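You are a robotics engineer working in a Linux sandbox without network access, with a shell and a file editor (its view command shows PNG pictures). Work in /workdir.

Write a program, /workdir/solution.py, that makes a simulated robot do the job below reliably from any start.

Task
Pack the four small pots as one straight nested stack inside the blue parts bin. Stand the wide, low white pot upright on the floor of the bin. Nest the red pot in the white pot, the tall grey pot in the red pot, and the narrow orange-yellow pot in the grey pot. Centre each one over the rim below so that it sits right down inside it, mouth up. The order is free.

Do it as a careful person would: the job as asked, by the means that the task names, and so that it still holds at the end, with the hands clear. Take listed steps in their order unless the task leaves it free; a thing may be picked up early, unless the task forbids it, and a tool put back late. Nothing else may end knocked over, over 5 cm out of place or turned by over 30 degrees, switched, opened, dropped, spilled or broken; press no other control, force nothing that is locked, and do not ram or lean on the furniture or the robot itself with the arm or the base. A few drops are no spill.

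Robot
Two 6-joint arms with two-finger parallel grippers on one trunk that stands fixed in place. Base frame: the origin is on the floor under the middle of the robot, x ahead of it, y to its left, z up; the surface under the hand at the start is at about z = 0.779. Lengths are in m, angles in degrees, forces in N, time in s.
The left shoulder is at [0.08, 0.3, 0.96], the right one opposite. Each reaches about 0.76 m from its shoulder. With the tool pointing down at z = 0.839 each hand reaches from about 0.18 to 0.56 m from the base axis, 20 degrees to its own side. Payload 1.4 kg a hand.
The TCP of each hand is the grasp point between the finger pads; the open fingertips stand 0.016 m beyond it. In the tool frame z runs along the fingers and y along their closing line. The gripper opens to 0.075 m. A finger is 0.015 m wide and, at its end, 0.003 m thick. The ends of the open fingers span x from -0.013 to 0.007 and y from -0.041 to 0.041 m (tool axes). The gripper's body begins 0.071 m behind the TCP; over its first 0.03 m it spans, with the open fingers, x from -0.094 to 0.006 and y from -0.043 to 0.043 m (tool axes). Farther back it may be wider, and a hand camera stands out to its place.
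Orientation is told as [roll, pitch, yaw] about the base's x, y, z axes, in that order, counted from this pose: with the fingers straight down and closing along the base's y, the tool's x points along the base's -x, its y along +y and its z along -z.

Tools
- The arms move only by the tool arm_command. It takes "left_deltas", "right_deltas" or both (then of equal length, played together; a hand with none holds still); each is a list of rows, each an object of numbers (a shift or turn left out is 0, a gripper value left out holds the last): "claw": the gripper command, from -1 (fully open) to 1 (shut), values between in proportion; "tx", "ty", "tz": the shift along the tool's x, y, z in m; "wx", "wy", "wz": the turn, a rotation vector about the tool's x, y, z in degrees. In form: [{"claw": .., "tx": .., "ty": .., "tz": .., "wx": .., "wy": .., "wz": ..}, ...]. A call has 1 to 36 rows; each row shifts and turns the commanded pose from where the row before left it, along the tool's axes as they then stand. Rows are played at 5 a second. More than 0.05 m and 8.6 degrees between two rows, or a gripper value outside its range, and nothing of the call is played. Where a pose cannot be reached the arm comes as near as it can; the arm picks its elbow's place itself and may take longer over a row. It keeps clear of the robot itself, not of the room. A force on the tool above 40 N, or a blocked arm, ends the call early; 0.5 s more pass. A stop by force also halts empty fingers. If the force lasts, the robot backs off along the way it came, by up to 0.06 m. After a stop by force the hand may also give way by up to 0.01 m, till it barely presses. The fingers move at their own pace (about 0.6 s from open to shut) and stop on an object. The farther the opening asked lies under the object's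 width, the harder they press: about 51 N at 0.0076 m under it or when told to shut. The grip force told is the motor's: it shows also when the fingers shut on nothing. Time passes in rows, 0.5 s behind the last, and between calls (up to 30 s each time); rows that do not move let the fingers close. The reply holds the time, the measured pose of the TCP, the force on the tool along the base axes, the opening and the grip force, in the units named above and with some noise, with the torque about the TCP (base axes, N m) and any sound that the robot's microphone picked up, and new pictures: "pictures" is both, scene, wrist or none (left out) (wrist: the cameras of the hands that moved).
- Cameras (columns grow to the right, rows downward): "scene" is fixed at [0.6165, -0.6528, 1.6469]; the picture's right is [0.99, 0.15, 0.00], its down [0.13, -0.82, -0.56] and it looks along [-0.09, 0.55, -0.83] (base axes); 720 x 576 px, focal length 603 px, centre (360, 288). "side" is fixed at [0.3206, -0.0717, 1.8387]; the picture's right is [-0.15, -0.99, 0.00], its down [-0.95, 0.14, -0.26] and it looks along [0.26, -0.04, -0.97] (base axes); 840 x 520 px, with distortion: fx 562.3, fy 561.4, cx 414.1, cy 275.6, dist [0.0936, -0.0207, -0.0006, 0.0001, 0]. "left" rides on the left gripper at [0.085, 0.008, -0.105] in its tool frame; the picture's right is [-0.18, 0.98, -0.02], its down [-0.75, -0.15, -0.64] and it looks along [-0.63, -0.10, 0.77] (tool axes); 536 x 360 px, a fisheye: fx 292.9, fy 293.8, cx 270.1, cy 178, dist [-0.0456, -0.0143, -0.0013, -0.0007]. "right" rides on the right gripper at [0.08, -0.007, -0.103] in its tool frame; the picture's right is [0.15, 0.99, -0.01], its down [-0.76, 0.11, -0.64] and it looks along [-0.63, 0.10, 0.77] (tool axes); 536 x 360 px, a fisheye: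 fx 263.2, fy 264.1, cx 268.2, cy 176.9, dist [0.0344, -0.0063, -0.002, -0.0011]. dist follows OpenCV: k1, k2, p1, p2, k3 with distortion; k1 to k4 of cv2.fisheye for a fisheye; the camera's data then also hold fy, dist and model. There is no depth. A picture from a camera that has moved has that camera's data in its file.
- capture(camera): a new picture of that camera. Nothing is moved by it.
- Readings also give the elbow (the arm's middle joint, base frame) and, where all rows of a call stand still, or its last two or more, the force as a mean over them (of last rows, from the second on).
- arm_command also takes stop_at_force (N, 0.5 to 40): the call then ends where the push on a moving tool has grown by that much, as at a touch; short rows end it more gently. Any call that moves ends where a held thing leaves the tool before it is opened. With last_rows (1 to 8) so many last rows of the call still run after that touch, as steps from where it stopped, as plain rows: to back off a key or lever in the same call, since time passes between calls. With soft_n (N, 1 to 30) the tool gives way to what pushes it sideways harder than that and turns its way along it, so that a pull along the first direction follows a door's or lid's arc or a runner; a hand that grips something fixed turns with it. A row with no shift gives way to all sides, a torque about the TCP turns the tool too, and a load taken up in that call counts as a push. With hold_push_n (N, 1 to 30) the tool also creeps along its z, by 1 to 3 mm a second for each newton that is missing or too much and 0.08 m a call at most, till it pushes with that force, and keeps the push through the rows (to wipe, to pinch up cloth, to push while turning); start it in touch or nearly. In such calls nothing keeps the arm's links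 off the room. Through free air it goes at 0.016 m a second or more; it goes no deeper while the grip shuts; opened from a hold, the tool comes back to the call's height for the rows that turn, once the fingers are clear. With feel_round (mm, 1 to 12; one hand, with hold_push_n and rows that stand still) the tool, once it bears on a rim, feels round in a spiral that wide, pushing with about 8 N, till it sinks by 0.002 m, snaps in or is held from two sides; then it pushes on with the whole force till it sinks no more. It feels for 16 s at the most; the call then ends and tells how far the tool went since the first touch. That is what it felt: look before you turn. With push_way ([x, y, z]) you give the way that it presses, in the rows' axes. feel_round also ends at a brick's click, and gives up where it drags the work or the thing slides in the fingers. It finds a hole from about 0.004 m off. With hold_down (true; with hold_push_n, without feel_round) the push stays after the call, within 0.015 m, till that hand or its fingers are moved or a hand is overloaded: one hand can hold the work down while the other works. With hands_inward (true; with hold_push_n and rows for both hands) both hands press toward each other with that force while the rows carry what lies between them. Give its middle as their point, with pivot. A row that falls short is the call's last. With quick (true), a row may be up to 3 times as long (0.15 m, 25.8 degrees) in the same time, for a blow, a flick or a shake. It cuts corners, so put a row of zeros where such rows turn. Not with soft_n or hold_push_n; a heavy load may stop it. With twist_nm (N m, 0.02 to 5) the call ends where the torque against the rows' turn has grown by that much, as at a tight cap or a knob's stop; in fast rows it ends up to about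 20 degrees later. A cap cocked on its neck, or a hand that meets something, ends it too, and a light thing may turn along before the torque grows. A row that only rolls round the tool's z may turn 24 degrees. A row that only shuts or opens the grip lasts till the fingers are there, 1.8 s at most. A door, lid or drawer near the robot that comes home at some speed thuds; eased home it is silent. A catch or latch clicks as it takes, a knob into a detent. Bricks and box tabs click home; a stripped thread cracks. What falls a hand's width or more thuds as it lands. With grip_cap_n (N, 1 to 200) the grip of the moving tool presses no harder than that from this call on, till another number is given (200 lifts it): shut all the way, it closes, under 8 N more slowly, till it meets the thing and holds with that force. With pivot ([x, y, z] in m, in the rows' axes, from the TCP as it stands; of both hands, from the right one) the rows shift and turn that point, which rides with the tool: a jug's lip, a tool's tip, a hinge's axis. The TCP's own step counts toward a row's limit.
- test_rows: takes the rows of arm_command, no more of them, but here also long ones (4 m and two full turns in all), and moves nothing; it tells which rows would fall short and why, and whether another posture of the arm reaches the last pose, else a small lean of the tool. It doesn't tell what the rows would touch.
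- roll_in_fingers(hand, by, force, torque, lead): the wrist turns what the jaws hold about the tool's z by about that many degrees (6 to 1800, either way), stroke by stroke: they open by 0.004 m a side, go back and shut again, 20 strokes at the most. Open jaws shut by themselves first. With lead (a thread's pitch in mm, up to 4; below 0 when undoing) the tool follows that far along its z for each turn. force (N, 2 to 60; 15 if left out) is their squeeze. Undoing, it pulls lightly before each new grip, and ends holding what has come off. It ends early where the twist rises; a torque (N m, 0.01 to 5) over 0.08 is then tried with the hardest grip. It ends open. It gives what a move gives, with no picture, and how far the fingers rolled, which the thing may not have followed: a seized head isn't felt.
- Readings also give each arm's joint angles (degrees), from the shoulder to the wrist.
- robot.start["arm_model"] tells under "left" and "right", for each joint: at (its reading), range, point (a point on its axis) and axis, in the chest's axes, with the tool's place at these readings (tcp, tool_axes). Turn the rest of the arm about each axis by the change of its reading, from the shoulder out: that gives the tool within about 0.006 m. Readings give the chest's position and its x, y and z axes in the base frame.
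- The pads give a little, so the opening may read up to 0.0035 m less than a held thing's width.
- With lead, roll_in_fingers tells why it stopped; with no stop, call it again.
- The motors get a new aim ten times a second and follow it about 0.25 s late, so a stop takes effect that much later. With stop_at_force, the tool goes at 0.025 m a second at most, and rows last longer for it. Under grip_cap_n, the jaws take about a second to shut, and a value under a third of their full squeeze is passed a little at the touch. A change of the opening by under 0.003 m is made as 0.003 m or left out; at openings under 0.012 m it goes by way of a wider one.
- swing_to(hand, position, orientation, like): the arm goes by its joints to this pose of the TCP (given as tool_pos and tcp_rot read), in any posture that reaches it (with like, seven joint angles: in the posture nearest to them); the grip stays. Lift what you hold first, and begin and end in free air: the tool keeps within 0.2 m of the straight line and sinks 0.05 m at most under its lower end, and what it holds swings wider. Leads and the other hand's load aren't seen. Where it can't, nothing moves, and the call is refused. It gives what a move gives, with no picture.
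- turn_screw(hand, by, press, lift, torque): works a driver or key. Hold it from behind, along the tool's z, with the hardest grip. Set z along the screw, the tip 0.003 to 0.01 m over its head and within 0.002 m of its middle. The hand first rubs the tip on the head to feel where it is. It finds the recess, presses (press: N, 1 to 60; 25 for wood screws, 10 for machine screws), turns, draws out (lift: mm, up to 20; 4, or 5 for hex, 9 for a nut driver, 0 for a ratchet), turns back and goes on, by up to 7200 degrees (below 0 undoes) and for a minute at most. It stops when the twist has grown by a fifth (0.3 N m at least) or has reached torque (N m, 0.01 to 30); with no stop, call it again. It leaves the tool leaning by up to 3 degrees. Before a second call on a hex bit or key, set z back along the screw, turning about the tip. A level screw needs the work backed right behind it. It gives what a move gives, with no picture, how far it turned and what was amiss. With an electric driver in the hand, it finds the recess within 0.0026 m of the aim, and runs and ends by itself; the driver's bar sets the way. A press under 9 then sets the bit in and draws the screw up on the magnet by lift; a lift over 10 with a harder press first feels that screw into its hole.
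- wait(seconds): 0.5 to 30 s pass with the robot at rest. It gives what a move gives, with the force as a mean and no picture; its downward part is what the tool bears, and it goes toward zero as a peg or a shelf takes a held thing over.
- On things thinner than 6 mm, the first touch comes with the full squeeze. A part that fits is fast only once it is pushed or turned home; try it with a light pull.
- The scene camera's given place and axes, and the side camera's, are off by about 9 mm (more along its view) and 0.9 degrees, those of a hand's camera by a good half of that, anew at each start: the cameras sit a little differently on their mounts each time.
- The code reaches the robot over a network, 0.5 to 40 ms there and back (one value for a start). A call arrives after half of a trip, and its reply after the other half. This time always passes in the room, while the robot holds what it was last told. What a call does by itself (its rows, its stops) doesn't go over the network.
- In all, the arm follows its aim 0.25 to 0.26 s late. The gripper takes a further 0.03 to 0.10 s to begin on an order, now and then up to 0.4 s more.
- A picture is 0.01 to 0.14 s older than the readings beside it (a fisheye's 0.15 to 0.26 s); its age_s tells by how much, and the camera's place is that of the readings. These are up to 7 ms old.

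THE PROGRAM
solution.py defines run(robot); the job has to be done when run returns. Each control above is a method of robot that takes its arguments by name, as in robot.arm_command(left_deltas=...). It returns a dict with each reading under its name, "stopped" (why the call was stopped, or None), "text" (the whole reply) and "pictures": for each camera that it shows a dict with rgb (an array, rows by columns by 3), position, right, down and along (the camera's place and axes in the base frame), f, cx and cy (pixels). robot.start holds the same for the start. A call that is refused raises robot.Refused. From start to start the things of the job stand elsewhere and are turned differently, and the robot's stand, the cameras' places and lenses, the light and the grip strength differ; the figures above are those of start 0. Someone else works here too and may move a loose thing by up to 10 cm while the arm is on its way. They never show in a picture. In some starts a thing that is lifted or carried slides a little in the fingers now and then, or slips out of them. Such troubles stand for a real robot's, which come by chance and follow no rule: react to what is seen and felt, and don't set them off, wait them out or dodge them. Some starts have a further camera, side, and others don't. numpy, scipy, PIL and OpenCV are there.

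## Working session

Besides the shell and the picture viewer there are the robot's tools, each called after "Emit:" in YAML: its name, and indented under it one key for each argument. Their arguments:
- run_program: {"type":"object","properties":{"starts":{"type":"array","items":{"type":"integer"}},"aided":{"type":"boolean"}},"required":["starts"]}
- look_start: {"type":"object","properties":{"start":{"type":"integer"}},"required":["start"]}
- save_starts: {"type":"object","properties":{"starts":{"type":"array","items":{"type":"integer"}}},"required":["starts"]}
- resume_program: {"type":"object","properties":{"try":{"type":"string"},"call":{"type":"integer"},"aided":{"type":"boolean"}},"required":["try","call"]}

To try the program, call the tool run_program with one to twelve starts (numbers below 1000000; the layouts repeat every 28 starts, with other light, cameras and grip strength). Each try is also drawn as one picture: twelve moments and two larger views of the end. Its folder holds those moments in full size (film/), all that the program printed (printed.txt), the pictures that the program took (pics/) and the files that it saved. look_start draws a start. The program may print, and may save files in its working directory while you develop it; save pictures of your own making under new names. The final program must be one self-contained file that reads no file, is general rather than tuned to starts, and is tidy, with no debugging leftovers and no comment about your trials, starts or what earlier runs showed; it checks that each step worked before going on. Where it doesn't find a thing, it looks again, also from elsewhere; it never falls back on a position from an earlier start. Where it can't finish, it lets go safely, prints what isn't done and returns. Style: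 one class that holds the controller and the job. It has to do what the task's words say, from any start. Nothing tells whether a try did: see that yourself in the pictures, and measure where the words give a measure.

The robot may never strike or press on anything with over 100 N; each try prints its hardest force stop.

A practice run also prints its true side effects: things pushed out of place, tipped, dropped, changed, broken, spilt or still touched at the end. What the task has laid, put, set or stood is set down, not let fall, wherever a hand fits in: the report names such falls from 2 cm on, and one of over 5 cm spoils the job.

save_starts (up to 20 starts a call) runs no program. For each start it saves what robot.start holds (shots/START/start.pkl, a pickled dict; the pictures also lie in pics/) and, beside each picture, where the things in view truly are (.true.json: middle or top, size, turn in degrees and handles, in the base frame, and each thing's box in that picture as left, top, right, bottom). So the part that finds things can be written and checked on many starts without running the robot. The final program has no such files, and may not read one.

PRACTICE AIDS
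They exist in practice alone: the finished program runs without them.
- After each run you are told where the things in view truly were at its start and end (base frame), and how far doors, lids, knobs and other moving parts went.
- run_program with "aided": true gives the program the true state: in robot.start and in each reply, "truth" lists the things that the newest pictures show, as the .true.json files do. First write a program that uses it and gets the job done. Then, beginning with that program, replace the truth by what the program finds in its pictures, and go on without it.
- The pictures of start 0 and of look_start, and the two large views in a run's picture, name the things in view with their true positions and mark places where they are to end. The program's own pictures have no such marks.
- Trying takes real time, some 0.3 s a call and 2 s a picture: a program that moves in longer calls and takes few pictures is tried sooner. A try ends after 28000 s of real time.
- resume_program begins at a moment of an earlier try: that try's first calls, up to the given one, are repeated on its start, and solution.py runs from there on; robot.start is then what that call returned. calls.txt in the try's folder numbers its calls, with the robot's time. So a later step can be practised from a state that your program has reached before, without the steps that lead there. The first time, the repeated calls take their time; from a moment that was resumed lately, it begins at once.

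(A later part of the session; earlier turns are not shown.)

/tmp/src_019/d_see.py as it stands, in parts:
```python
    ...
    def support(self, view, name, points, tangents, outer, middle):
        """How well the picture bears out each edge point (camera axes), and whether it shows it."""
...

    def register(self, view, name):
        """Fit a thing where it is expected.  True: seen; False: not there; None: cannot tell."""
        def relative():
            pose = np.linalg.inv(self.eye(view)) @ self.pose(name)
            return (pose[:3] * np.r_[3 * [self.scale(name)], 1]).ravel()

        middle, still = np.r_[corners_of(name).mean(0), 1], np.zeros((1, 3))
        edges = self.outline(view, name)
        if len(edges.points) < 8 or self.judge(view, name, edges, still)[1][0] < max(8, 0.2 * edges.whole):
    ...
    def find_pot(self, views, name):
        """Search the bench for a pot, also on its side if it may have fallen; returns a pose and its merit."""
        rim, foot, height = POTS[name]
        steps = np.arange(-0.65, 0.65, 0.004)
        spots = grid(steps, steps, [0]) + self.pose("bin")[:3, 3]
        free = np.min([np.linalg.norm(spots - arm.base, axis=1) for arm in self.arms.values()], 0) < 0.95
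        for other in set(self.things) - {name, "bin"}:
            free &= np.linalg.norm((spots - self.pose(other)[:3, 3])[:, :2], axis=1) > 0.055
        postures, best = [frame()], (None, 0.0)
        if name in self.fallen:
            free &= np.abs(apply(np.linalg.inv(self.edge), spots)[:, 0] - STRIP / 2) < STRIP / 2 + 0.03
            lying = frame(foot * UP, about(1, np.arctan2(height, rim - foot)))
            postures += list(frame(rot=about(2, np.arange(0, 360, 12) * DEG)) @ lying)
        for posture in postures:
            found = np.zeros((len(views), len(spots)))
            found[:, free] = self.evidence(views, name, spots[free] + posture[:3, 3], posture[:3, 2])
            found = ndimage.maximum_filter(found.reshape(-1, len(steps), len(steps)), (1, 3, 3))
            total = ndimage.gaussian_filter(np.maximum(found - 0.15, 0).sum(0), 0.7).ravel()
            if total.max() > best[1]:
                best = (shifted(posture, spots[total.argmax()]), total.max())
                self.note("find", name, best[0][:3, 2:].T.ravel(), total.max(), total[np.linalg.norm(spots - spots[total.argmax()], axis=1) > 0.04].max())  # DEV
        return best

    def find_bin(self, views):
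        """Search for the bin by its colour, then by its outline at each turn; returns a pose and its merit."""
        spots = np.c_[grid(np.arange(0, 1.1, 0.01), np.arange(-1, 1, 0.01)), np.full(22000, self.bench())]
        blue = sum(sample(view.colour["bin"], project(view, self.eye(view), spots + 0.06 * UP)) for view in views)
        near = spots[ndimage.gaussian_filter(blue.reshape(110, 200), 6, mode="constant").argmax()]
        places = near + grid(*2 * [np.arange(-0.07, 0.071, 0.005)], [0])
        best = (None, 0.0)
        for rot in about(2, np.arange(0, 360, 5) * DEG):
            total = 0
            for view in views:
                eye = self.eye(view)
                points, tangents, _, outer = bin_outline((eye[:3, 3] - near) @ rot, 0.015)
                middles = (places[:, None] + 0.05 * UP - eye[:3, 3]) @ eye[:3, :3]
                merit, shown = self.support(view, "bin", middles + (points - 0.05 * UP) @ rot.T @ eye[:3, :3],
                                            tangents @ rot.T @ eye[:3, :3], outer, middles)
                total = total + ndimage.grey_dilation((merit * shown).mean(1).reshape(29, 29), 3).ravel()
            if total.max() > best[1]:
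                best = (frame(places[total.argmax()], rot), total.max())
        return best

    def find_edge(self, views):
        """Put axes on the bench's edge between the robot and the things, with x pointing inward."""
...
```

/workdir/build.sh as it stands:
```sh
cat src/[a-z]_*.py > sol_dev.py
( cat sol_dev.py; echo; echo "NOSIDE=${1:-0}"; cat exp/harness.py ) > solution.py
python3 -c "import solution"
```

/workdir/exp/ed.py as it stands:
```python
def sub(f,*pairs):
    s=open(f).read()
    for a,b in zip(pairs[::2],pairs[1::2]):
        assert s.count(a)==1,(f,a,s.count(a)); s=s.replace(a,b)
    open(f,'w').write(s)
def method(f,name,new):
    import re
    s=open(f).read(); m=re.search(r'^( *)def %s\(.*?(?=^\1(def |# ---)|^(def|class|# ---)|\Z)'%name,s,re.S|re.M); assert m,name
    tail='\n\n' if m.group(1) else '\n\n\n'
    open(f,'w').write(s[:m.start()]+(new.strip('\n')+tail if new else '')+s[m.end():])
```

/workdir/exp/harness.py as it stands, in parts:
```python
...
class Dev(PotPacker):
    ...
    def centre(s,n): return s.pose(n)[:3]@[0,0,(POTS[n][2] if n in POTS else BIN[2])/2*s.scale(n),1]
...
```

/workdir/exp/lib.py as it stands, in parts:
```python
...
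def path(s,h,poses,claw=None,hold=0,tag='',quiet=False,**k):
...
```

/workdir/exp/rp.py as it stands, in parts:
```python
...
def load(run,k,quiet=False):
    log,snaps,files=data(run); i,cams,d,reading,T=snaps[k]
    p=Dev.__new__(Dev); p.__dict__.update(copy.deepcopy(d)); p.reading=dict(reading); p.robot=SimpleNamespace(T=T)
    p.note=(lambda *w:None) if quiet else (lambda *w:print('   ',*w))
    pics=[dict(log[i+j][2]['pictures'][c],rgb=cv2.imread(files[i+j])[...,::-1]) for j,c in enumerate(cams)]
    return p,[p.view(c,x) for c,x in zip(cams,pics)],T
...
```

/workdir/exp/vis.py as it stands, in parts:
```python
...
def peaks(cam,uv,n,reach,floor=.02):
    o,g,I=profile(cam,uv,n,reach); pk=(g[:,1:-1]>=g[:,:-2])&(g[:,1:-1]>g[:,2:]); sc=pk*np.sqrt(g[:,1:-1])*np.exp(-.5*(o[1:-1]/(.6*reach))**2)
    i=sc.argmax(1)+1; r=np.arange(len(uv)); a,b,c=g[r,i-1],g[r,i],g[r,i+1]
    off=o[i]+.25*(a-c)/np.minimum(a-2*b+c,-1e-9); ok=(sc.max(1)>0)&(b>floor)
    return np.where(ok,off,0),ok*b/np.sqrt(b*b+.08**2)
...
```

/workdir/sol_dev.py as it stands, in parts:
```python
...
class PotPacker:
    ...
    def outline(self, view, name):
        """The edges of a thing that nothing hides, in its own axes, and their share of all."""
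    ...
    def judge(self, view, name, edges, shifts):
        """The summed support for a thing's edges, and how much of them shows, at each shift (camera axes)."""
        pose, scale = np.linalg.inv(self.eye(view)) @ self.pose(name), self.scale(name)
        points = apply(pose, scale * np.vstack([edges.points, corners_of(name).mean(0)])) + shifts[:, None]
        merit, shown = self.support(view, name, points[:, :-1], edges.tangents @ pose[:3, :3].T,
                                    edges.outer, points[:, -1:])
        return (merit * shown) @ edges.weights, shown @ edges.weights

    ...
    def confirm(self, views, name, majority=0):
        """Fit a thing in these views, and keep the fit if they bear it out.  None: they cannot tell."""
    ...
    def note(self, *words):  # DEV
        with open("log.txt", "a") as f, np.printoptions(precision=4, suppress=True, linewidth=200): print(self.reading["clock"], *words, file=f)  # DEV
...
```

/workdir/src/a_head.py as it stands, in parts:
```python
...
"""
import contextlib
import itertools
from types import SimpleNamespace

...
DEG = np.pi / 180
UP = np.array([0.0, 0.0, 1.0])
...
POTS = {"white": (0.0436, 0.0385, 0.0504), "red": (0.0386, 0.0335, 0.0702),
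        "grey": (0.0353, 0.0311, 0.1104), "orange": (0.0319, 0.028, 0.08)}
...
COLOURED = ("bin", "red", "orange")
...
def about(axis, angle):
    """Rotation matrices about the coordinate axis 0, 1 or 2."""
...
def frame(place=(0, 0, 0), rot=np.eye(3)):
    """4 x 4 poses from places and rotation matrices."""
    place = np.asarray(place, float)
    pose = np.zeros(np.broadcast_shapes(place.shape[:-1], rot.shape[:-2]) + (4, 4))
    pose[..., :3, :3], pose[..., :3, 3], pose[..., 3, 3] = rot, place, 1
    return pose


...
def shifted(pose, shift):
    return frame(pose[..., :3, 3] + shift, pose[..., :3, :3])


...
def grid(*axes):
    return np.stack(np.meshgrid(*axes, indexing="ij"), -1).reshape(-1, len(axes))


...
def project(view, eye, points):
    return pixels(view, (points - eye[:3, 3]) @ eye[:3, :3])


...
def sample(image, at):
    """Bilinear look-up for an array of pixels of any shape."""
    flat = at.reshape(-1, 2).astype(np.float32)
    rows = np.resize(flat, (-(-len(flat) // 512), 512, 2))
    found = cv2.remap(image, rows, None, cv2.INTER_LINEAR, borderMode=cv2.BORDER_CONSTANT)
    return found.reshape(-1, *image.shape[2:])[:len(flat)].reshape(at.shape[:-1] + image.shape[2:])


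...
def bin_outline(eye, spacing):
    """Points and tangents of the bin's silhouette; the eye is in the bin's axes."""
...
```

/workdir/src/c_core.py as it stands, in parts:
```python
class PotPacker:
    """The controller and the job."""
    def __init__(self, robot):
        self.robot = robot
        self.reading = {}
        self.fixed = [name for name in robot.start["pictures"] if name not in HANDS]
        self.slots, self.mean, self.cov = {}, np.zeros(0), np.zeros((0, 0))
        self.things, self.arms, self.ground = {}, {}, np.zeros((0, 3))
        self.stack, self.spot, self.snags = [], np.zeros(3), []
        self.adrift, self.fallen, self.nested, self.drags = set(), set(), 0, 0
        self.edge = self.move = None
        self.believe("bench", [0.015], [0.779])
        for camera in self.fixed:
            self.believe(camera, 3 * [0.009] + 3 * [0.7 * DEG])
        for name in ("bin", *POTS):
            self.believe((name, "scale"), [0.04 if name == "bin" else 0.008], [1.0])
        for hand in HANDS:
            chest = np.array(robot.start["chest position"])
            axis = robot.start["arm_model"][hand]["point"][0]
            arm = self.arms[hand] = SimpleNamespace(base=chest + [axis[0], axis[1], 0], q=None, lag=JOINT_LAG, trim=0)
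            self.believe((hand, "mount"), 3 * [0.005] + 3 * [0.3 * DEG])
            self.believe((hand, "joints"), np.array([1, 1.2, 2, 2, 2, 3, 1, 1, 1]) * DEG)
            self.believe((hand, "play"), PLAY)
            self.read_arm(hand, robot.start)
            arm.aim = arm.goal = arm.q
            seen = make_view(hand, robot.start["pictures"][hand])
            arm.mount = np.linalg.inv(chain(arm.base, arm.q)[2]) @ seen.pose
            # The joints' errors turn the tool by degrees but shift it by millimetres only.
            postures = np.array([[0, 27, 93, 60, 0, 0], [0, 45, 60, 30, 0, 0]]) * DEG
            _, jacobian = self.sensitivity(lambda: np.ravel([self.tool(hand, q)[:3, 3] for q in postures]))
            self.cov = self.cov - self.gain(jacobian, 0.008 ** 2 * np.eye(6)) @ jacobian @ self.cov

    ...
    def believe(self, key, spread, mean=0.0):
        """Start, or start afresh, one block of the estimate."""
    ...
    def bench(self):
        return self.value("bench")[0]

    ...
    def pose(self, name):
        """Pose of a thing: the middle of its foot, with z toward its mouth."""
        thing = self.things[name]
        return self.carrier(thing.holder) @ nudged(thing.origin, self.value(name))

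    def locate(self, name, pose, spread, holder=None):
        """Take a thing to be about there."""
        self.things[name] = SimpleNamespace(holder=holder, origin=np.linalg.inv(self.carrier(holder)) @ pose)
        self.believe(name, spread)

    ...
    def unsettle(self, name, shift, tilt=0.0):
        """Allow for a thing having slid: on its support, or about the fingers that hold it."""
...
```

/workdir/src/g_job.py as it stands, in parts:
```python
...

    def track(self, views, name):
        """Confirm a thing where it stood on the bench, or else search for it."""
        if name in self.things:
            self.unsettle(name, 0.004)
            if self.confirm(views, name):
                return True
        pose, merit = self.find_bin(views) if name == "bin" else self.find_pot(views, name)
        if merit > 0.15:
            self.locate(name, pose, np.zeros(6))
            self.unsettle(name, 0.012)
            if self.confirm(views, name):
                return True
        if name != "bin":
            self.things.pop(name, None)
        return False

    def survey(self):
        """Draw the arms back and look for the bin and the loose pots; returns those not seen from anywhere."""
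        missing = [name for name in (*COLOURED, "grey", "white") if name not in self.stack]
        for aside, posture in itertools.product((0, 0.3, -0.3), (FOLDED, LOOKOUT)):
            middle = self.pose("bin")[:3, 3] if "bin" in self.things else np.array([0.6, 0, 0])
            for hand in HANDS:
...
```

```bash
cd /workdir && cat exp/b5.py; echo ------; cat exp/b6.py; echo ------; cat exp/rp.py; echo -----; cat exp/ed.py; echo ----; cat exp/sum.py; ls runs | tail -30
```

```text
import sys; sys.path[:0]=['exp']
from rp import *
out=[]
runs=[d[5:] for d in sorted(glob.glob('runs/0[12]*_start*')) if d[5:8] in('011','012','014','018','020','022')]
for run in runs[int(sys.argv[1])::2]:
    try: self,allv,T=load(run,0,True)
    except Exception as e: continue
    b=T.get('bin') or T['tote']
    for noside in(0,1):
        views=[v for v in allv if not(noside and v.name=='side')]
        if not noside and len(views)<4: continue
        spots = np.c_[grid(np.arange(0, 1.1, 0.01), np.arange(-1, 1, 0.01)), np.full(22000, self.bench())]
        blue = sum(sample(view.colour["bin"], project(view, self.eye(view), spots + 0.06 * UP)) for view in views)
        near = spots[ndimage.gaussian_filter(blue.reshape(110, 200), 6, mode="constant").argmax()]
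        places = near + grid(*2 * [np.arange(-0.07, 0.071, 0.005)], [0]); M=[]
        for rot in about(2, np.arange(0, 360, 5) * DEG):
            for view in views:
                eye = self.eye(view)
                points, tangents, _, outer = bin_outline((eye[:3, 3] - near) @ rot, 0.015)
                middles = (places[:, None] + 0.05 * UP - eye[:3, 3]) @ eye[:3, :3]
                merit, shown = self.support(view, "bin", middles + (points - 0.05 * UP) @ rot.T @ eye[:3, :3], tangents @ rot.T @ eye[:3, :3], outer, middles)
                M.append((merit * shown).mean(1).reshape(29, 29))
        out.append((run,noside,b['yaw'],(near-[v for k,v in b.items() if k in('centre','top','top_centre')][0])[:2],np.float32(M).reshape(72,-1,29,29)))
pickle.dump(out,open(f'/tmp/bm{sys.argv[1]}.pkl','wb'))
------
import sys; sys.path[:0]=['exp']
from rp import *
D=pickle.load(open('/tmp/bm0.pkl','rb'))+pickle.load(open('/tmp/bm1.pkl','rb'))
print('near err',np.sort([np.abs(d[3]).max() for d in D])[-8:])
for noside in(0,1):
  for w in(3,5,7,9,11,15):
    R=[]
    for run,ns,yaw,e,M in D:
        if ns!=noside: continue
        t=ndimage.maximum_filter(M,(1,1,w,w)).sum(1).max((1,2)); d=np.abs((np.arange(0,360,5)-yaw+180)%360-180)
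        R.append((round(float(t[d<=8].max()/t[d>25].max()),2),run,int(d[t.argmax()])))
    R.sort(); print(noside,w,len(R),R[:5],np.median([r[0] for r in R]),max(r[2] for r in R))
------
"""replay helper: p,views,T = load(run, look_index)"""
import sys,pickle,glob,copy,functools; sys.path[:0]=['.','exp']
from solution import *
np.set_printoptions(precision=3,suppress=True,linewidth=220)
@functools.lru_cache(4)
def data(run):
    log,snaps=pickle.load(open(f'runs/{run}/log.pkl','rb'))
    files=[f for f in sorted(glob.glob(f'runs/{run}/pics/*.png'),key=lambda f:int(f.split('/')[-1].split('_')[0])) if '/000_' not in f]
    caps=[i for i,l in enumerate(log) if l[0]=='capture']
    return log,snaps,dict(zip(caps,files))
def load(run,k,quiet=False):
    log,snaps,files=data(run); i,cams,d,reading,T=snaps[k]
    p=Dev.__new__(Dev); p.__dict__.update(copy.deepcopy(d)); p.reading=dict(reading); p.robot=SimpleNamespace(T=T)
    p.note=(lambda *w:None) if quiet else (lambda *w:print('   ',*w))
    pics=[dict(log[i+j][2]['pictures'][c],rgb=cv2.imread(files[i+j])[...,::-1]) for j,c in enumerate(cams)]
    return p,[p.view(c,x) for c,x in zip(cams,pics)],T
def draw(p,views,names,out='v/a.png',zoom=3,half=70):
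    tiles=[]
    for v in views:
        im=cv2.resize(v.image[...,::-1].astype(np.uint8),None,fx=zoom,fy=zoom,interpolation=cv2.INTER_CUBIC)
        for n,col in zip(names,[(0,255,0),(255,0,255),(0,255,255),(255,255,0),(0,0,255)]):
            e=p.outline(v,n)
            for a in project(v,p.eye(v),apply(p.pose(n),p.scale(n)*e.points)): cv2.circle(im,tuple(np.round((a+.5)*zoom-.5).astype(int).tolist()),1,col,-1)
        c=np.clip(project(v,p.eye(v),p.centre(names[0])),half,np.array(v.image.shape[1::-1])-half).astype(int)*zoom; h=half*zoom
        tiles.append(im[c[1]-h:c[1]+h,c[0]-h:c[0]+h])
    cv2.imwrite(out,np.hstack(tiles))
-----
def sub(f,*pairs):
    s=open(f).read()
    for a,b in zip(pairs[::2],pairs[1::2]):
        assert s.count(a)==1,(f,a,s.count(a)); s=s.replace(a,b)
    open(f,'w').write(s)
def method(f,name,new):
    import re
    s=open(f).read(); m=re.search(r'^( *)def %s\(.*?(?=^\1(def |# ---)|^(def|class|# ---)|\Z)'%name,s,re.S|re.M); assert m,name
    tail='\n\n' if m.group(1) else '\n\n\n'
    open(f,'w').write(s[:m.start()]+(new.strip('\n')+tail if new else '')+s[m.end():])
----
import sys,glob,re
for d in sorted(glob.glob(f'runs/{sys.argv[1]}_start*'),key=lambda d:int(d.split('start')[1])):
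    out=d[5:]+':'
    for l in open(d+'/log.txt'):
        w=l.split(); t=re.search(r'true \[(.*?)\] tilt (\d+) (\d+) rel (\S+)',l); e=re.search(r'est \[(.*?)\]',l)
        f=lambda x:','.join('%d'%round(float(a)) for a in x.split())
        if len(w)<2: continue
        if 'DRAG?' in w: out+=f"\n   {w[0]} drag? {w[6]}/{w[8]}" if float(w[6])>16 else ''
        elif w[1]=='plan': out+=f"\n   {w[0]} {w[2]} {w[3][0]}{'' if w[4]=='final' else ' TURN' if w[4]=='TURN' else ' RELAY'} t{w[w.index('tilt')+1]} T{w[w.index('total')+1]}"
        elif w[1]=='TELL' and w[2] in('hover','down','RESULT','entered'): out+=f" |{w[2][:4]} "+(f"{f(t[1])} t{t[2]}"+(f" r{t[4][:-2]}" if 'orange' in l else '') if t else '')+(f" (est {f(e[1])})" if e and (w[2]=='RESULT' or not t) else '')
        elif w[1]=='finish' and (w[2]!='0' or w[3]!='0.0'): out+=' FIN '+w[2]+' '+w[3][:5]+' c'+w[5][:4]
        elif w[1] in('SETBACK','HEARD'): out+=f" !!{w[0]} "+' '.join(w[2:])[:70]
        elif w[1]=='END': out+='\n   '+l.strip()
    print(out)
019_start27
019_start4
019_start52
020_start100
020_start104
020_start108
020_start110
020_start24
020_start26
020_start84
020_start85
020_start86
020_start88
020_start98
020_start99
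021_start15
021_start16
021_start24
022_start104
022_start24
022_start26
022_start89
022_start90
022_start91
022_start92
022_start93
022_start94
022_start95
022_start98
022_start99
```

```bash
cd /workdir && cp -r src /tmp/src_022 && cat > exp/b7.py <<'EOF'
import sys; sys.path[:0]=['exp']
from rp import *
D=pickle.load(open(f'/tmp/bm{sys.argv[1]}.pkl','rb'))
out=[]
for run,noside,yaw,e,M in D:
    self,allv,T=load(run,0,True)
    views=[v for v in allv if not(noside and v.name=='side')]
    b=T.get('bin') or T['tote']
    near=np.r_[e+[v for k,v in b.items() if k in('centre','top','top_centre')][0][:2],self.bench()]
    places = near + grid(*2 * [np.arange(-0.07, 0.071, 0.005)], [0])
    tot=ndimage.gaussian_filter(ndimage.maximum_filter(M,(1,1,5,5)).sum(1),(0,.7,.7)).reshape(72,-1)
    t=tot.max(1); peaks=np.flatnonzero(t==ndimage.maximum_filter1d(t,9,mode='wrap')); peaks=peaks[np.argsort(-t[peaks])][:4]
    self.believe('bin',np.zeros(6)); m0,c0=self.mean.copy(),self.cov.copy(); R=[]
    for k in peaks:
        self.mean,self.cov=m0.copy(),c0.copy()
        self.locate('bin',frame(places[tot[k].argmax()],about(2,k*5*DEG)),np.zeros(6)); self.unsettle('bin',0.012)
        ok=PotPacker.confirm(self,views,'bin')
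        js=[]
        for v in views:
            ed=self.outline(v,'bin'); (m,),(s,)=self.judge(v,'bin',ed,np.zeros((1,3))) if len(ed.points) else ((0,),(0,)); js.append((m,s,ed.whole))
        P=self.pose('bin'); d=(np.arctan2(P[1,0],P[0,0])/DEG-yaw+180)%360-180
        R.append((d,t[k],ok,np.array(js)))
    out.append((run,noside,R))
    print(run,noside,' | '.join('%4.0f c%.2f %s m%.2f'%(d,c,{True:'+',False:'X',None:'.'}[ok],(j[:,0]/j[:,2]).sum()) for d,c,ok,j in R),flush=True)
pickle.dump(out,open(f'/tmp/b7_{sys.argv[1]}.pkl','wb'))
EOF
export OMP_NUM_THREADS=1; sh build.sh 1; (python3 exp/b7.py 0 > /tmp/b7a.txt 2>&1 & python3 exp/b7.py 1 > /tmp/b7b.txt 2>&1; wait); cat /tmp/b7a.txt /tmp/b7b.txt
```

```text
011_start1 0    1 c1.91 + m3.36 | -179 c1.47 + m1.77 |  -88 c0.85 + m1.47 |   90 c0.73 + m0.87
011_start1 1   -0 c1.27 + m2.75 | -179 c0.91 + m1.11 |  -85 c0.66 + m1.19 |   62 c0.54 X m-0.07
011_start11 0    0 c2.41 + m3.67 | -180 c1.90 + m1.72 |  -90 c0.95 + m0.89 |   91 c0.78 X m0.41
011_start11 1    0 c1.48 + m2.72 |  175 c1.25 + m1.40 |  -90 c0.63 + m0.84 |   91 c0.63 X m0.10
011_start2 0    3 c1.89 + m2.72 | -179 c1.55 + m1.81 |   90 c0.82 + m0.85 |  -89 c0.78 + m0.67
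011_start2 1    0 c1.20 + m2.32 |  180 c1.02 + m1.45 |   76 c0.71 + m0.56 |  137 c0.51 X m0.28
011_start35 0    0 c1.61 + m2.91 | -180 c1.39 + m2.27 |  -93 c0.87 + m0.90 |   89 c0.69 + m0.81
011_start35 1  180 c0.94 + m1.39 |   -0 c0.92 + m1.96 |  -90 c0.78 + m1.09 |   89 c0.52 + m0.48
011_start5 0   -0 c1.46 + m3.32 |   85 c1.09 + m1.01 |  178 c1.05 + m1.49 |  -89 c0.86 + m0.97
011_start5 1   -0 c1.32 + m2.44 |  178 c1.01 + m0.90 |   85 c0.93 + m1.06 |   32 c0.68 X m0.40
011_start8 0    1 c1.99 + m2.99 |  178 c1.71 + m2.14 |   90 c1.26 + m0.76 |  -89 c1.06 + m0.48
011_start8 1    0 c1.22 + m2.26 |  176 c1.14 + m1.49 |   88 c1.13 + m1.19 |  -89 c0.97 + m0.63
012_start13 0    1 c1.83 + m3.72 | -180 c1.48 + m2.45 |   92 c1.04 + m0.72 |  -90 c0.82 + m0.72
012_start13 1    1 c1.04 + m2.73 | -179 c0.91 + m1.70 |   91 c0.86 + m0.74 |  -90 c0.80 + m0.88
012_start15 0    0 c2.22 + m3.66 | -179 c1.70 + m2.39 |   90 c1.27 + m1.63 |  -88 c1.06 + m0.92
012_start15 1    0 c1.79 + m2.81 | -180 c1.46 + m1.74 |   89 c1.10 + m1.23 |  -88 c0.94 + m0.74
012_start17 0   -0 c1.68 + m3.19 |  179 c1.62 + m2.21 |   90 c0.88 + m0.87 |  -92 c0.81 X m0.43
012_start17 1   -0 c1.38 + m2.39 |  179 c1.32 + m1.10 |   90 c0.68 + m0.99 |  -85 c0.59 + m0.65
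012_start2 0    3 c1.91 + m2.70 | -179 c1.55 + m1.85 |   90 c0.84 + m0.87 |  -88 c0.78 X m0.27
012_start2 1    0 c1.23 + m2.32 |  180 c1.03 + m1.43 |   80 c0.72 + m0.43 |  137 c0.52 X m0.28
012_start21 0   -0 c2.48 + m3.78 |  180 c1.86 + m2.18 |   88 c1.28 + m1.06 |  -94 c1.01 X m0.68
012_start21 1   -0 c1.81 + m2.80 | -180 c1.41 + m1.87 |   88 c1.12 + m1.14 |  -94 c0.94 X m0.72
012_start4 0   -2 c2.55 + m3.26 |  177 c1.85 + m2.17 |  -90 c1.26 + m0.74 |   87 c0.97 + m0.75
012_start4 1   -1 c1.94 + m2.57 |  180 c1.42 + m1.06 |  -90 c1.07 + m0.69 |   87 c0.82 + m0.73
014_start14 0   -1 c2.22 + m3.47 |  180 c1.80 + m2.75 |   88 c0.86 X m0.27 |  -67 c0.82 X m0.40
014_start14 1    0 c1.34 + m2.78 |  180 c1.18 + m2.14 |  -87 c0.72 X m0.43 |   93 c0.71 X m0.36
014_start17 0   -0 c1.68 + m3.32 |  180 c1.64 + m1.90 |   89 c0.89 + m0.72 |  -85 c0.81 + m0.47
014_start17 1   -0 c1.39 + m2.40 |  179 c1.34 + m1.02 |   91 c0.70 + m0.97 |  -85 c0.58 + m0.61
014_start23 0   -1 c2.51 + m3.16 |  179 c1.85 + m2.17 |  -89 c0.92 + m1.06 |   90 c0.83 X m0.47
014_start23 1   -2 c1.59 + m2.23 |  180 c1.14 + m1.47 |  -91 c0.69 + m1.21 |   90 c0.63 X m0.29
014_start25 0    0 c1.93 + m3.30 | -180 c1.67 + m2.28 |   85 c0.79 + m0.65 |  -88 c0.68 X m0.22
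014_start25 1    2 c1.50 + m1.84 |  180 c1.15 + m1.26 |   89 c0.73 + m0.75 |  -86 c0.52 + m0.35
014_start27 0    0 c2.54 + m3.62 |  180 c2.01 + m2.61 |   90 c0.96 X m0.52 |  -90 c0.77 X m0.21
014_start27 1    1 c1.80 + m2.64 | -180 c1.59 + m2.06 |   90 c0.75 X m0.24 |  -90 c0.70 X m0.07
014_start47 0    1 c2.85 + m3.36 | -180 c1.99 + m2.19 |   88 c1.16 + m0.91 |  -92 c1.05 X m0.58
014_start47 1    1 c2.41 + m2.74 |  180 c1.61 + m1.64 |   79 c0.99 + m0.96 |  -92 c0.97 X m0.63
018_start16 0    0 c1.64 + m3.27 | -179 c1.09 + m1.96 |   88 c0.74 + m0.87 |  -89 c0.68 X m0.10
018_start16 1    0 c0.82 + m2.31 | -179 c0.61 + m0.94 |  -94 c0.56 X m0.17 |   88 c0.53 + m0.67
018_start25 0    0 c1.94 + m3.30 |  179 c1.67 + m1.90 |   81 c0.80 + m1.03 |  -88 c0.67 X m0.21
018_start25 1    1 c1.50 + m1.84 |  180 c1.15 + m1.26 |   85 c0.73 + m0.61 |  -89 c0.51 + m0.39
018_start4 0   -2 c2.59 + m3.30 |  177 c1.88 + m2.13 |  -90 c1.29 + m0.71 |   88 c0.99 + m0.70
018_start4 1   -1 c1.95 + m2.58 |  178 c1.45 + m1.72 |  -90 c1.08 + m0.66 |   89 c0.82 X m0.38
018_start57 0    0 c2.17 + m3.73 | -180 c1.59 + m2.40 |  -88 c0.83 + m1.34 |   92 c0.64 X m0.31
018_start57 1    0 c1.53 + m2.76 |  179 c1.08 + m1.73 |  -85 c0.75 + m1.04 |   92 c0.56 X m0.23
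018_start59 0    0 c1.74 + m2.87 | -180 c1.27 + m1.98 |  -91 c0.60 X m0.04 |   83 c0.51 + m0.62
018_start59 1    1 c0.95 + m2.28 | -180 c0.82 + m1.70 |  -93 c0.42 + m0.64 |   67 c0.33 + m0.39
018_start63 0    1 c1.49 + m2.68 | -180 c1.44 + m2.18 |   93 c0.65 + m0.65 |   59 c0.59 + m0.78
018_start63 1    1 c0.74 + m1.70 | -179 c0.67 + m1.28 |   60 c0.50 + m0.68 | -109 c0.40 + m0.40
020_start104 0   -1 c2.80 + m3.44 |  179 c1.87 + m2.12 |   92 c1.05 + m0.75 |  -90 c0.95 X m0.35
020_start104 1   -0 c1.90 + m2.43 |  179 c1.22 + m1.45 |   57 c0.80 + m0.85 |  156 c0.76 + m0.84
020_start110 0    1 c2.54 + m3.25 | -179 c2.03 + m2.06 |  -90 c1.15 + m1.39 |   91 c0.90 + m0.75
020_start110 1    0 c1.75 + m2.53 | -179 c1.26 + m1.27 |  -89 c0.93 + m1.22 |   95 c0.64 X m0.12
020_start26 0    1 c2.58 + m3.56 | -179 c2.08 + m2.41 |  -90 c1.19 X m0.77 |   90 c0.95 X m0.29
020_start26 1    1 c1.90 + m2.73 | -178 c1.39 + m1.77 |  -90 c0.92 X m0.50 |   90 c0.70 X m0.17
020_start85 0    1 c1.87 + m2.92 | -179 c1.50 + m1.38 |  -88 c0.97 + m1.43 |   91 c0.76 + m0.75
020_start85 1   -0 c1.52 + m2.79 | -179 c1.12 + m1.71 |  -83 c0.81 X m0.39 |   92 c0.66 + m0.87
020_start88 0   -0 c2.39 + m3.73 |  180 c1.72 + m1.86 |  -87 c1.08 + m0.87 |   94 c0.70 X m0.14
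020_start88 1   -0 c1.57 + m2.76 |  178 c1.21 + m1.80 |  -87 c0.81 + m0.88 |   85 c0.58 + m0.83
020_start99 0   -0 c2.43 + m3.54 |  179 c1.83 + m2.39 |   89 c1.40 + m1.59 |  -89 c1.17 + m1.31
020_start99 1   -0 c1.79 + m2.68 | -179 c1.35 + m1.59 |   89 c1.03 + m1.22 |  -88 c0.86 + m0.87
022_start24 1   -2 c1.03 + m2.26 |  176 c1.00 + m1.43 |  -90 c0.65 + m0.88 |   90 c0.60 X m0.11
022_start89 1    0 c1.12 + m2.63 | -180 c0.93 + m1.79 |   85 c0.90 + m1.02 |  -93 c0.67 + m0.73
022_start91 1  -92 c0.78 + m0.61 |    0 c0.76 + m1.97 |  180 c0.74 + m0.70 |   89 c0.51 X m0.27
022_start93 1   -0 c0.82 + m2.30 |  179 c0.62 + m1.56 |  -87 c0.50 + m0.86 |  103 c0.40 X m0.20
022_start95 1    0 c1.67 + m2.77 | -176 c1.37 + m1.53 |   91 c0.77 X m0.44 |  -88 c0.67 + m0.67
022_start99 1    0 c1.80 + m2.70 | -179 c1.35 + m1.62 |   88 c1.05 + m1.25 |  -88 c0.87 + m0.75
011_start10 0    0 c1.92 + m3.77 | -179 c1.39 + m2.53 |   90 c0.74 + m0.72 |  -91 c0.64 + m0.79
011_start10 1    1 c1.09 + m2.82 | -173 c0.74 + m0.98 |  -90 c0.52 + m0.78 |   90 c0.47 + m0.70
011_start12 0   -0 c1.97 + m3.34 | -180 c1.68 + m2.12 |  -91 c0.78 + m1.24 |   89 c0.66 + m0.70
011_start12 1   -0 c1.21 + m2.36 | -179 c0.86 + m1.68 |  -95 c0.56 + m0.65 | -135 c0.48 X m0.11
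011_start3 0    0 c1.48 + m3.38 | -180 c1.13 + m2.25 |  -93 c0.56 + m0.64 |   90 c0.50 + m0.93
011_start3 1    0 c1.03 + m2.36 | -180 c0.82 + m1.59 |  -93 c0.39 + m1.17 |  -51 c0.33 X m0.22
011_start4 0   -2 c2.58 + m3.26 |  177 c1.86 + m2.06 |  -90 c1.27 + m0.58 |   89 c0.96 X m0.31
011_start4 1   -1 c1.96 + m2.55 |  178 c1.43 + m1.69 |  -90 c1.07 + m1.06 |   87 c0.82 + m1.12
011_start6 0    1 c2.44 + m3.13 | -179 c1.94 + m2.11 |  -88 c0.87 + m0.56 |   76 c0.82 + m0.60
011_start6 1    1 c1.48 + m2.22 | -179 c1.10 + m1.55 |   85 c0.70 X m0.34 |  -90 c0.68 + m1.09
011_start9 0    0 c1.39 + m2.83 |  180 c1.27 + m1.24 |  -85 c0.67 + m0.77 |   93 c0.60 + m0.81
011_start9 1   -0 c0.78 + m2.24 | -180 c0.59 + m1.35 |  -85 c0.40 + m0.87 |   95 c0.36 + m0.99
012_start14 0   -1 c2.22 + m3.47 |  180 c1.80 + m2.66 |   88 c0.87 X m0.27 |  -67 c0.82 X m0.41
012_start14 1    0 c1.33 + m2.79 |  180 c1.19 + m2.15 |  -87 c0.72 X m0.41 |   93 c0.71 X m0.36
012_start16 0    0 c1.62 + m3.26 | -179 c1.08 + m2.01 |   88 c0.71 + m0.88 |  -89 c0.69 X m0.11
012_start16 1    0 c0.83 + m2.31 | -179 c0.62 + m0.94 |  -94 c0.56 X m0.16 |   88 c0.51 + m0.67
012_start19 0    0 c2.90 + m3.86 | -179 c2.09 + m2.09 |   90 c1.16 + m1.17 |  -92 c1.15 X m0.33
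012_start19 1    1 c2.51 + m2.43 |  180 c1.82 + m1.30 |  -89 c1.08 + m0.97 |   84 c1.00 + m0.77
012_start20 0    0 c2.84 + m2.99 |  178 c2.10 + m2.34 |   91 c1.01 + m0.84 |  -90 c0.93 X m0.31
012_start20 1    1 c2.00 + m2.56 |  178 c1.54 + m1.65 |   64 c0.82 + m0.85 |   95 c0.77 X m0.35
012_start22 0    0 c1.18 + m3.05 |  180 c1.13 + m1.60 |   91 c0.52 X m0.05 |  -86 c0.50 + m0.64
012_start22 1 -176 c0.65 + m1.14 |   -0 c0.62 + m2.13 |   99 c0.40 + m0.44 |  -89 c0.36 X m0.02
012_start9 0    0 c1.39 + m2.39 |  180 c1.26 + m1.69 |  -87 c0.68 + m0.69 |   88 c0.60 + m0.72
012_start9 1   -0 c0.77 + m2.25 | -179 c0.59 + m1.07 |  -88 c0.41 + m0.71 |   95 c0.37 + m0.98
014_start15 0    0 c2.21 + m3.65 | -180 c1.68 + m2.38 |   89 c1.27 + m1.60 |  -90 c1.06 + m0.68
014_start15 1    0 c1.78 + m2.79 | -180 c1.45 + m1.73 |   89 c1.09 + m1.23 |  -88 c0.94 + m0.74
014_start20 0    1 c2.89 + m3.02 |  178 c2.15 + m2.17 |   82 c1.03 + m0.85 |  -90 c0.92 X m0.33
014_start20 1    1 c2.04 + m2.70 |  178 c1.59 + m1.66 |   58 c0.84 + m0.86 |   95 c0.80 X m0.44
014_start24 0   -1 c1.64 + m2.74 | -179 c1.42 + m1.75 |   90 c0.81 X m0.29 |  -90 c0.74 + m0.46
014_start24 1   -2 c1.03 + m2.29 |  175 c0.99 + m1.51 |  -90 c0.63 + m0.57 |   90 c0.59 X m0.12
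014_start26 0    1 c2.58 + m3.56 | -179 c2.08 + m2.37 |  -90 c1.20 X m0.77 |   91 c0.95 + m0.77
014_start26 1    1 c1.90 + m2.73 | -178 c1.39 + m1.76 |  -90 c0.93 X m0.27 |   91 c0.70 + m0.80
014_start32 0    0 c2.43 + m3.53 | -180 c1.69 + m2.49 |  -89 c1.12 + m1.11 |   91 c0.93 + m0.91
014_start32 1    0 c1.78 + m2.66 |  180 c1.18 + m1.56 |  -89 c0.84 + m0.99 |   86 c0.71 + m0.98
014_start48 0    0 c2.15 + m3.61 | -179 c1.36 + m2.29 |   92 c1.09 + m1.21 |   63 c1.06 + m0.93
014_start48 1   -0 c1.62 + m2.67 | -179 c1.20 + m1.82 |   63 c0.97 + m0.94 |   89 c0.80 + m1.13
018_start24 0   -1 c1.62 + m2.76 | -180 c1.40 + m1.51 |   90 c0.81 X m0.29 |  -90 c0.72 + m0.75
018_start24 1   -1 c1.02 + m1.93 | -178 c0.97 + m1.29 |  -90 c0.64 + m0.87 |   90 c0.59 X m0.09
018_start26 0    1 c2.58 + m3.57 | -179 c2.08 + m2.43 |  -90 c1.20 X m0.78 |   90 c0.97 X m0.39
018_start26 1    1 c1.89 + m2.73 | -178 c1.39 + m1.79 |  -90 c0.93 X m0.25 |   91 c0.71 + m0.83
018_start56 0   -1 c2.81 + m3.64 | -180 c2.27 + m2.43 |   87 c1.02 X m0.31 |  -93 c0.97 X m0.68
018_start56 1   -1 c1.89 + m2.71 | -178 c1.57 + m1.47 |   87 c0.81 X m0.41 |   62 c0.74 X m0.49
018_start58 0   -0 c1.51 + m3.12 |  179 c1.08 + m1.69 |   92 c0.91 X m0.62 |  -88 c0.70 X m0.23
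018_start58 1    0 c1.33 + m2.18 |  179 c1.04 + m0.96 |   81 c0.72 + m0.54 |  -88 c0.56 X m0.09
018_start61 0   -0 c2.02 + m3.30 | -179 c1.63 + m1.98 |   89 c1.06 + m0.86 |  -90 c0.78 + m0.75
018_start61 1    0 c1.26 + m2.66 |  180 c1.06 + m1.75 |   86 c0.88 + m1.02 |  -92 c0.66 + m1.20
020_start100 0    0 c1.57 + m2.93 | -178 c1.42 + m1.39 |  -89 c0.77 X m0.15 |   91 c0.72 X m0.22
020_start100 1   -0 c1.10 + m2.12 | -180 c0.69 + m0.83 |  -89 c0.55 X m0.19 |   91 c0.50 X m0.09
020_start108 0   -0 c1.72 + m3.03 |  179 c1.55 + m2.49 |   90 c0.92 + m0.79 |  -90 c0.77 + m0.88
020_start108 1   -0 c1.29 + m2.60 | -179 c1.20 + m2.03 |   90 c0.73 X m0.29 |  -90 c0.71 + m0.85
020_start24 0   -0 c1.64 + m3.59 | -179 c1.43 + m1.57 |   90 c0.81 X m0.28 |  -90 c0.74 + m0.50
020_start24 1   -2 c1.02 + m2.27 |  176 c1.00 + m1.52 |  -90 c0.64 + m0.62 |   90 c0.59 X m0.10
020_start84 0   -1 c2.79 + m3.64 |  180 c2.40 + m2.26 |   87 c1.11 X m0.67 |  -89 c1.07 + m0.47
020_start84 1   -1 c1.87 + m2.70 | -179 c1.78 + m1.89 |   87 c0.88 X m0.47 |  -93 c0.84 X m0.46
020_start86 0   -0 c2.29 + m2.90 |  179 c1.68 + m1.56 |   92 c0.91 X m0.20 |  -88 c0.85 X m0.26
020_start86 1    0 c1.60 + m2.48 |  177 c1.04 X m0.53 |   92 c0.73 X m0.01 |  -93 c0.72 X m0.18
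020_start98 0   -0 c2.29 + m3.02 |  179 c1.79 + m2.44 |  -92 c0.77 X m0.06 |   90 c0.75 + m1.02
020_start98 1    0 c1.52 + m2.87 | -179 c1.24 + m1.35 |   78 c0.61 X m0.15 |  -83 c0.59 + m0.71
022_start104 1   -0 c1.91 + m2.45 |  179 c1.24 + m1.48 |   57 c0.81 + m0.94 |   69 c0.74 + m1.00
022_start26 1    1 c1.91 + m2.74 | -178 c1.40 + m1.78 |  -90 c0.94 X m0.22 |   89 c0.71 + m0.79
022_start90 1    0 c1.76 + m2.67 | -179 c1.40 + m1.71 |  -90 c0.84 + m0.74 |   90 c0.76 X m0.45
022_start92 1    0 c1.08 + m2.15 |  171 c0.97 + m1.00 |   89 c0.96 + m1.11 |  -90 c0.77 X m0.47
022_start94 1    1 c1.19 + m2.87 | -179 c0.90 + m1.84 |  -91 c0.61 + m0.81 |   91 c0.56 + m1.07
022_start98 1    0 c1.53 + m2.86 |  178 c1.24 + m1.82 |   83 c0.62 + m0.84 |  -88 c0.57 + m0.65
```

```bash
cd /workdir && cat > /tmp/e.py <<'EOF'
import sys; sys.path[:0]=['exp']
from ed import *
sub('src/a_head.py','import contextlib\n','import contextlib\nimport copy\n')
sub('src/c_core.py','''            self.believe((name, "scale"), [0.04 if name == "bin" else 0.008], [1.0])
''','''            self.believe(name, np.zeros(6))
            self.believe((name, "scale"), [0.04 if name == "bin" else 0.008], [1.0])
''')
method('src/d_see.py','find_bin','''
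    def find_bin(self, views):
        """Search for the bin by its colour, then by its outline at each turn; returns the likeliest poses."""
        spots = np.c_[grid(np.arange(0, 1.1, 0.01), np.arange(-1, 1, 0.01)), np.full(22000, self.bench())]
        blue = sum(sample(view.colour["bin"], project(view, self.eye(view), spots + 0.06 * UP)) for view in views)
        near = spots[ndimage.gaussian_filter(blue.reshape(110, 200), 6, mode="constant").argmax()]
        places = near + grid(*2 * [np.arange(-0.07, 0.071, 0.005)], [0])
        rots = about(2, np.arange(0, 360, 5) * DEG)
        totals = np.zeros((len(rots), len(places)))
        for (total, rot), view in itertools.product(zip(totals, rots), views):
            eye = self.eye(view)
            points, tangents, _, outer = bin_outline((eye[:3, 3] - near) @ rot, 0.015)
            middles = (places[:, None] + 0.05 * UP - eye[:3, 3]) @ eye[:3, :3]
            merit, shown = self.support(view, "bin", middles + (points - 0.05 * UP) @ rot.T @ eye[:3, :3],
                                        tangents @ rot.T @ eye[:3, :3], outer, middles)
            found = ndimage.maximum_filter((merit * shown).mean(1).reshape(29, 29), 5)
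            total += ndimage.gaussian_filter(found, 0.7).ravel()
        best = totals.max(1)
        peaks = (best == ndimage.maximum_filter1d(best, 9, mode="wrap")) & (best > 0.15)
        return [frame(places[totals[k].argmax()], rots[k]) for k in np.argsort(-best) if peaks[k]][:3]
''')
sub('src/d_see.py','"""Search the bench for a pot, also on its side if it may have fallen; returns a pose and its merit."""','"""Search the bench for a pot, also on its side if it may have fallen; returns the likeliest pose, if any."""',
'postures, best = [frame()], (None, 0.0)','postures, best, merit = [frame()], [], 0.15',
'''            if total.max() > best[1]:
                best = (shifted(posture, spots[total.argmax()]), total.max())''','''            if total.max() > merit:
                best, merit = [shifted(posture, spots[total.argmax()])], total.max()''',
'''    def register(self, view, name):''','''    def agreement(self, view, name):
        """The share of a thing's edges that a view bears out."""
        edges = self.outline(view, name)
        return self.judge(view, name, edges, np.zeros((1, 3)))[0][0] / edges.whole if len(edges.points) else 0.0

    def register(self, view, name):''')
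method('src/g_job.py','track','''
    def track(self, views, name):
        """Confirm a thing where it stood on the bench, or else search for it and keep the best fit."""
        if name in self.things:
            self.unsettle(name, 0.004)
            if self.confirm(views, name):
                return True
            if name != "bin":
                del self.things[name]
        poses = self.find_bin(views) if name == "bin" else self.find_pot(views, name)
        fits = {0.0: (self.things, self.mean, self.cov)}
        for pose, order in itertools.product(poses, (views, views[::-1])):
            self.things, self.mean, self.cov = copy.deepcopy(fits[0.0])
            self.locate(name, pose, np.zeros(6))
            self.unsettle(name, 0.012)
            if self.confirm(order, name):
                fits.setdefault(sum(self.agreement(view, name) for view in views), (self.things, self.mean, self.cov))
        self.note("fits", name, np.array(list(fits)))  # DEV
        self.things, self.mean, self.cov = fits[max(fits)]
        return max(fits) > 0
''')
EOF
python3 /tmp/e.py; sh build.sh 1
cat > exp/b8.py <<'EOF'
import sys,time; sys.path[:0]=['exp']
from rp import *
runs=[d[5:] for d in sorted(glob.glob('runs/0[12]*_start*')) if d[5:8] in('011','012','018','020','022')]
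for run in runs[int(sys.argv[1])::2]:
  for noside in(0,1):
    try: self,allv,T=load(run,0,True)
    except Exception as e: continue
    views=[v for v in allv if not(noside and v.name=='side')]
    if not noside and len(views)<4: continue
    for n in('bin',*POTS): self.believe(n,np.zeros(6))
    self.fallen=set(); N=[]; self.note=lambda *w:N.append(w[2][1:3]) if w[0]=='fits' else None; self.checked=lambda *a:None
    t=time.process_time(); miss=[n for n in(*COLOURED,'grey','white') if not self.track(views,n)]
    E=[np.round((self.centre(n)-T[n]['centre'])*1e3).astype(int).tolist() if n in self.things and n in T and 'centre' in T[n] else None for n in POTS]
    b=T.get('bin') or T['tote']; P=self.pose('bin')
    print(run,noside,miss,'yaw %.0f'%((np.arctan2(P[1,0],P[0,0])/DEG-b['yaw']+180)%360-180),' '.join('/'.join('%.1f'%x for x in n) for n in N),E,'%.0fs'%(time.process_time()-t),flush=True)
EOF
export OMP_NUM_THREADS=1; (python3 exp/b8.py 0 > /tmp/b8a.txt 2>&1 & python3 exp/b8.py 1 > /tmp/b8b.txt 2>&1; wait); cat /tmp/b8a.txt /tmp/b8b.txt | tr -d ','
```

```text
Still running in the background as job /tmp/bash_jobs.1000/80b6dc6109b0 (pid 8603).
```

```bash
cd /workdir && grep -v -e settle -e ' fit ' runs/022_start92/log.txt | cut -c1-220 | head -70
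```

```text
#6 LOOK 0 ('scene', 'left', 'right') survey step
#9   chk bin sc+ le+ ri+ err [-13.2  -8.4 -10.3] tilt 0.0/0
#9 find red [ 0.     0.     1.     0.671 -0.15   0.762] 0.8420522337698779 0.026960933303126305
#9   chk red sc+ le. ri+ err [-10.5  -3.9  -7.3] tilt 0.0/0
#9 find orange [0.    0.    1.    0.511 0.187 0.762] 1.50077128808422 0.16779850845201388
#9   chk orange sc+ le+ ri+ err [-0.6  1.9 -7.7] tilt 0.0/0
#9 find grey [0.    0.    1.    0.711 0.07  0.762] 1.1338210202403338 0.41073703053602856
#9   chk grey sc+ le+ ri+ err [-1.6 -0.9 -7.5] tilt 0.0/0
#9 find white [0.    0.    1.    0.316 0.113 0.763] 1.3376747578488484 0.41207960553981604
#9   chk white sc+ le+ ri+ err [-1.6 -0.6 -3.5] tilt 0.0/0
#9 edge 3.687351929574208 44.0 0.13488203542176647 deepest 0.45775649898984383
#9 spot [ 0.    -0.333  0.   ] 8.49473060481341
#9 plan white right final tilt 31 side -1 tipx -2 gcost 0.1 pick 0.2 total 0.6 direct 0.6
#10 LOOK 1 ('right', 'scene') approach pick
#12   chk white riX sc+ err [ 35.3 -21.5  -3.5] tilt 0.0/0
#13 LOOK 2 ('right',) approach pick
#14   chk white riX err [ 35.3 -21.5  -3.5] tilt 0.0/0
#14 SETBACK the white pot is no longer where it was
#19 LOOK 3 ('scene', 'left', 'right') survey step
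#22   chk bin sc+ le+ ri+ err [-11.   -5.7  -6.5] tilt 0.0/0
#22   chk red sc+ le. ri+ err [-8.4 -2.1 -3.8] tilt 0.0/0
#22   chk orange sc+ le+ ri+ err [-1.5 -1.6 -4.1] tilt 0.0/0
#22   chk grey sc+ le+ ri+ err [-4.5 -2.4 -3.8] tilt 0.0/0
#22   chk white sc+ le. riX err [ 27.3 -14.4  -2.9] tilt 0.0/0
#22 edge 3.464142241260096 44.5 0.1288736762978258 deepest 0.45991747472715644
#22 spot [ 0.    -0.333  0.   ] 9.159572956159238
#22 plan white right final tilt 31 side -1 tipx -2 gcost 0.1 pick 0.5 total 0.8 direct 0.8
#23 LOOK 4 ('right', 'scene') approach pick
#25   chk white ri+ sc+ err [ 15.6 -10.1 -10.2] tilt 0.0/0
#27 LOOK 5 ('right',) approach pick
#28   chk white ri+ err [ 7.9 -5.4 -7.6] tilt 0.0/0
#34 LOOK 6 ('right', 'scene') watch pick
#36   chk bin riX sc+ err [-11.2  -7.8 -10.8] tilt 0.0/0
#36   chk white ri+ sc+ err [ 6.1 -5.5  3.7] tilt 1.1/1
#36 TELL lifted white est [-212.7  239.5   32.8] true [-230.  236.   20.] tilt 1 0 rel 3.0 bin [0.498, -0.092, 0.826] F [0.8, -2.0, -2.8] w 0.0049 q [ 63.  31. 101.  21.  15.  44.]
#36 finish 0 0.0 cost 0.3401046226155858
#37 SETBACK the right hand fell short
#40 SETBACK the right hand fell short
#45 LOOK 7 ('right', 'scene') watch stand
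#47   chk bin ri. sc+ err [-11.4  -9.1  -8.7] tilt 0.0/0
#47   chk white ri+ sc+ err [ 3.7 -6.8  5.6] tilt 1.5/2
#47 TELL hover white est [-79.9 254.   33.3] true [-96. 251.  19.] tilt 2 0 rel -17.0 bin [0.498, -0.092, 0.826] F [-1.7, -0.7, 0.3] w 0.0049 q [48. 50. 69. 29.  1. 17.]
#49 TELL down white est [-78.8 255.5  15.7] true [-95. 254.   4.] tilt 2 0 rel -16.0 bin [0.498, -0.092, 0.826] F [-4.3, -4.7, 3.1] w 0.0049 q [48. 51. 73. 22. -2. 17.]
#53 LOOK 8 ('scene', 'left', 'right') survey step
#56   chk bin sc+ le+ ri+ err [-12.7  -9.8  -8. ] tilt 0.0/0
#56   chk red sc+ le. ri+ err [-9.8 -6.8 -5.1] tilt 0.0/0
#56   chk orange sc+ leX ri+ err [-4.6 -4.8 -5.4] tilt 0.0/0
#56   chk grey sc+ le+ ri+ err [-6.6 -5.9 -5.2] tilt 0.0/0
#56   chk white sc+ le+ ri+ err [-6.8 -2.2 -4.4] tilt 0.0/0
#56 edge 3.5602907942222557 44.0 0.12901079703106108 deepest 0.45991747472715644
#56 spot [0.    0.667 0.   ] 9.163754211005235
#56 plan white right final tilt 31 side -1 tipx -2 gcost 0.1 pick 0.5 total 0.9 direct 0.9
#57 LOOK 9 ('right', 'scene') approach pick
#59   chk white ri+ sc+ err [-5.2 -4.2 -2.6] tilt 0.0/0
#60 LOOK 10 ('right',) approach pick
#61   chk white ri+ err [-2.8 -6.3 -2.5] tilt 0.0/0
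#65 LOOK 11 ('right', 'scene') watch pick
#67   chk bin ri. sc+ err [-11.7  -9.3  -5.6] tilt 0.0/0
#67   chk white ri+ sc+ err [-2.8 -4.1 -0.2] tilt 1.6/1
#67 TELL lifted white est [-91.1 248.2  18.2] true [-100.  243.   13.] tilt 1 0 rel -10.0 bin [0.498, -0.092, 0.826] F [1.6, 1.5, -2.5] w 0.0021 q [48. 49. 71. 30.  1. 20.]
#67 finish 0 0.0 cost 0.4402140423852612
#69 LOOK 12 ('right', 'scene') watch stand
#71   chk bin ri. sc+ err [-11.7  -9.6  -5.9] tilt 0.0/0
#71   chk white ri+ sc+ err [-5.  -5.3  1.4] tilt 0.8/0
#71 TELL hover white est [ 12.2  24.3 143.7] true [  6.  20. 137.] tilt 0 0 rel 11.0 bin [0.498, -0.092, 0.826] F [0.6, -0.9, -1.6] w 0.0021 q [25. 26. 80. 47. 15. 46.]
#75 LOOK 13 ('right', 'scene') watch stand
#77   chk bin riX sc+ err [-11.2  -9.8  -5.8] tilt 0.0/0
#77   chk white ri. sc+ err [-4.9 -4.9  0.5] tilt 2.0/1
#78 TELL hover white est [13.1 23.6 34.2] true [ 6. 20. 26.] tilt 1 0 rel 11.0 bin [0.498, -0.092, 0.826] F [4.3, 2.7, -3.0] w 0.0021 q [25. 31. 99. 22. 14. 46.]
#80 TELL down white est [18.5 26.7 13.6] true [10. 20.  8.] tilt 3 0 rel 11.0 bin [0.5, -0.09, 0.826] F [0.0, -0.4, 3.0] w 0.0021 q [ 25.  33. 102.  15.  14.  46.]
```

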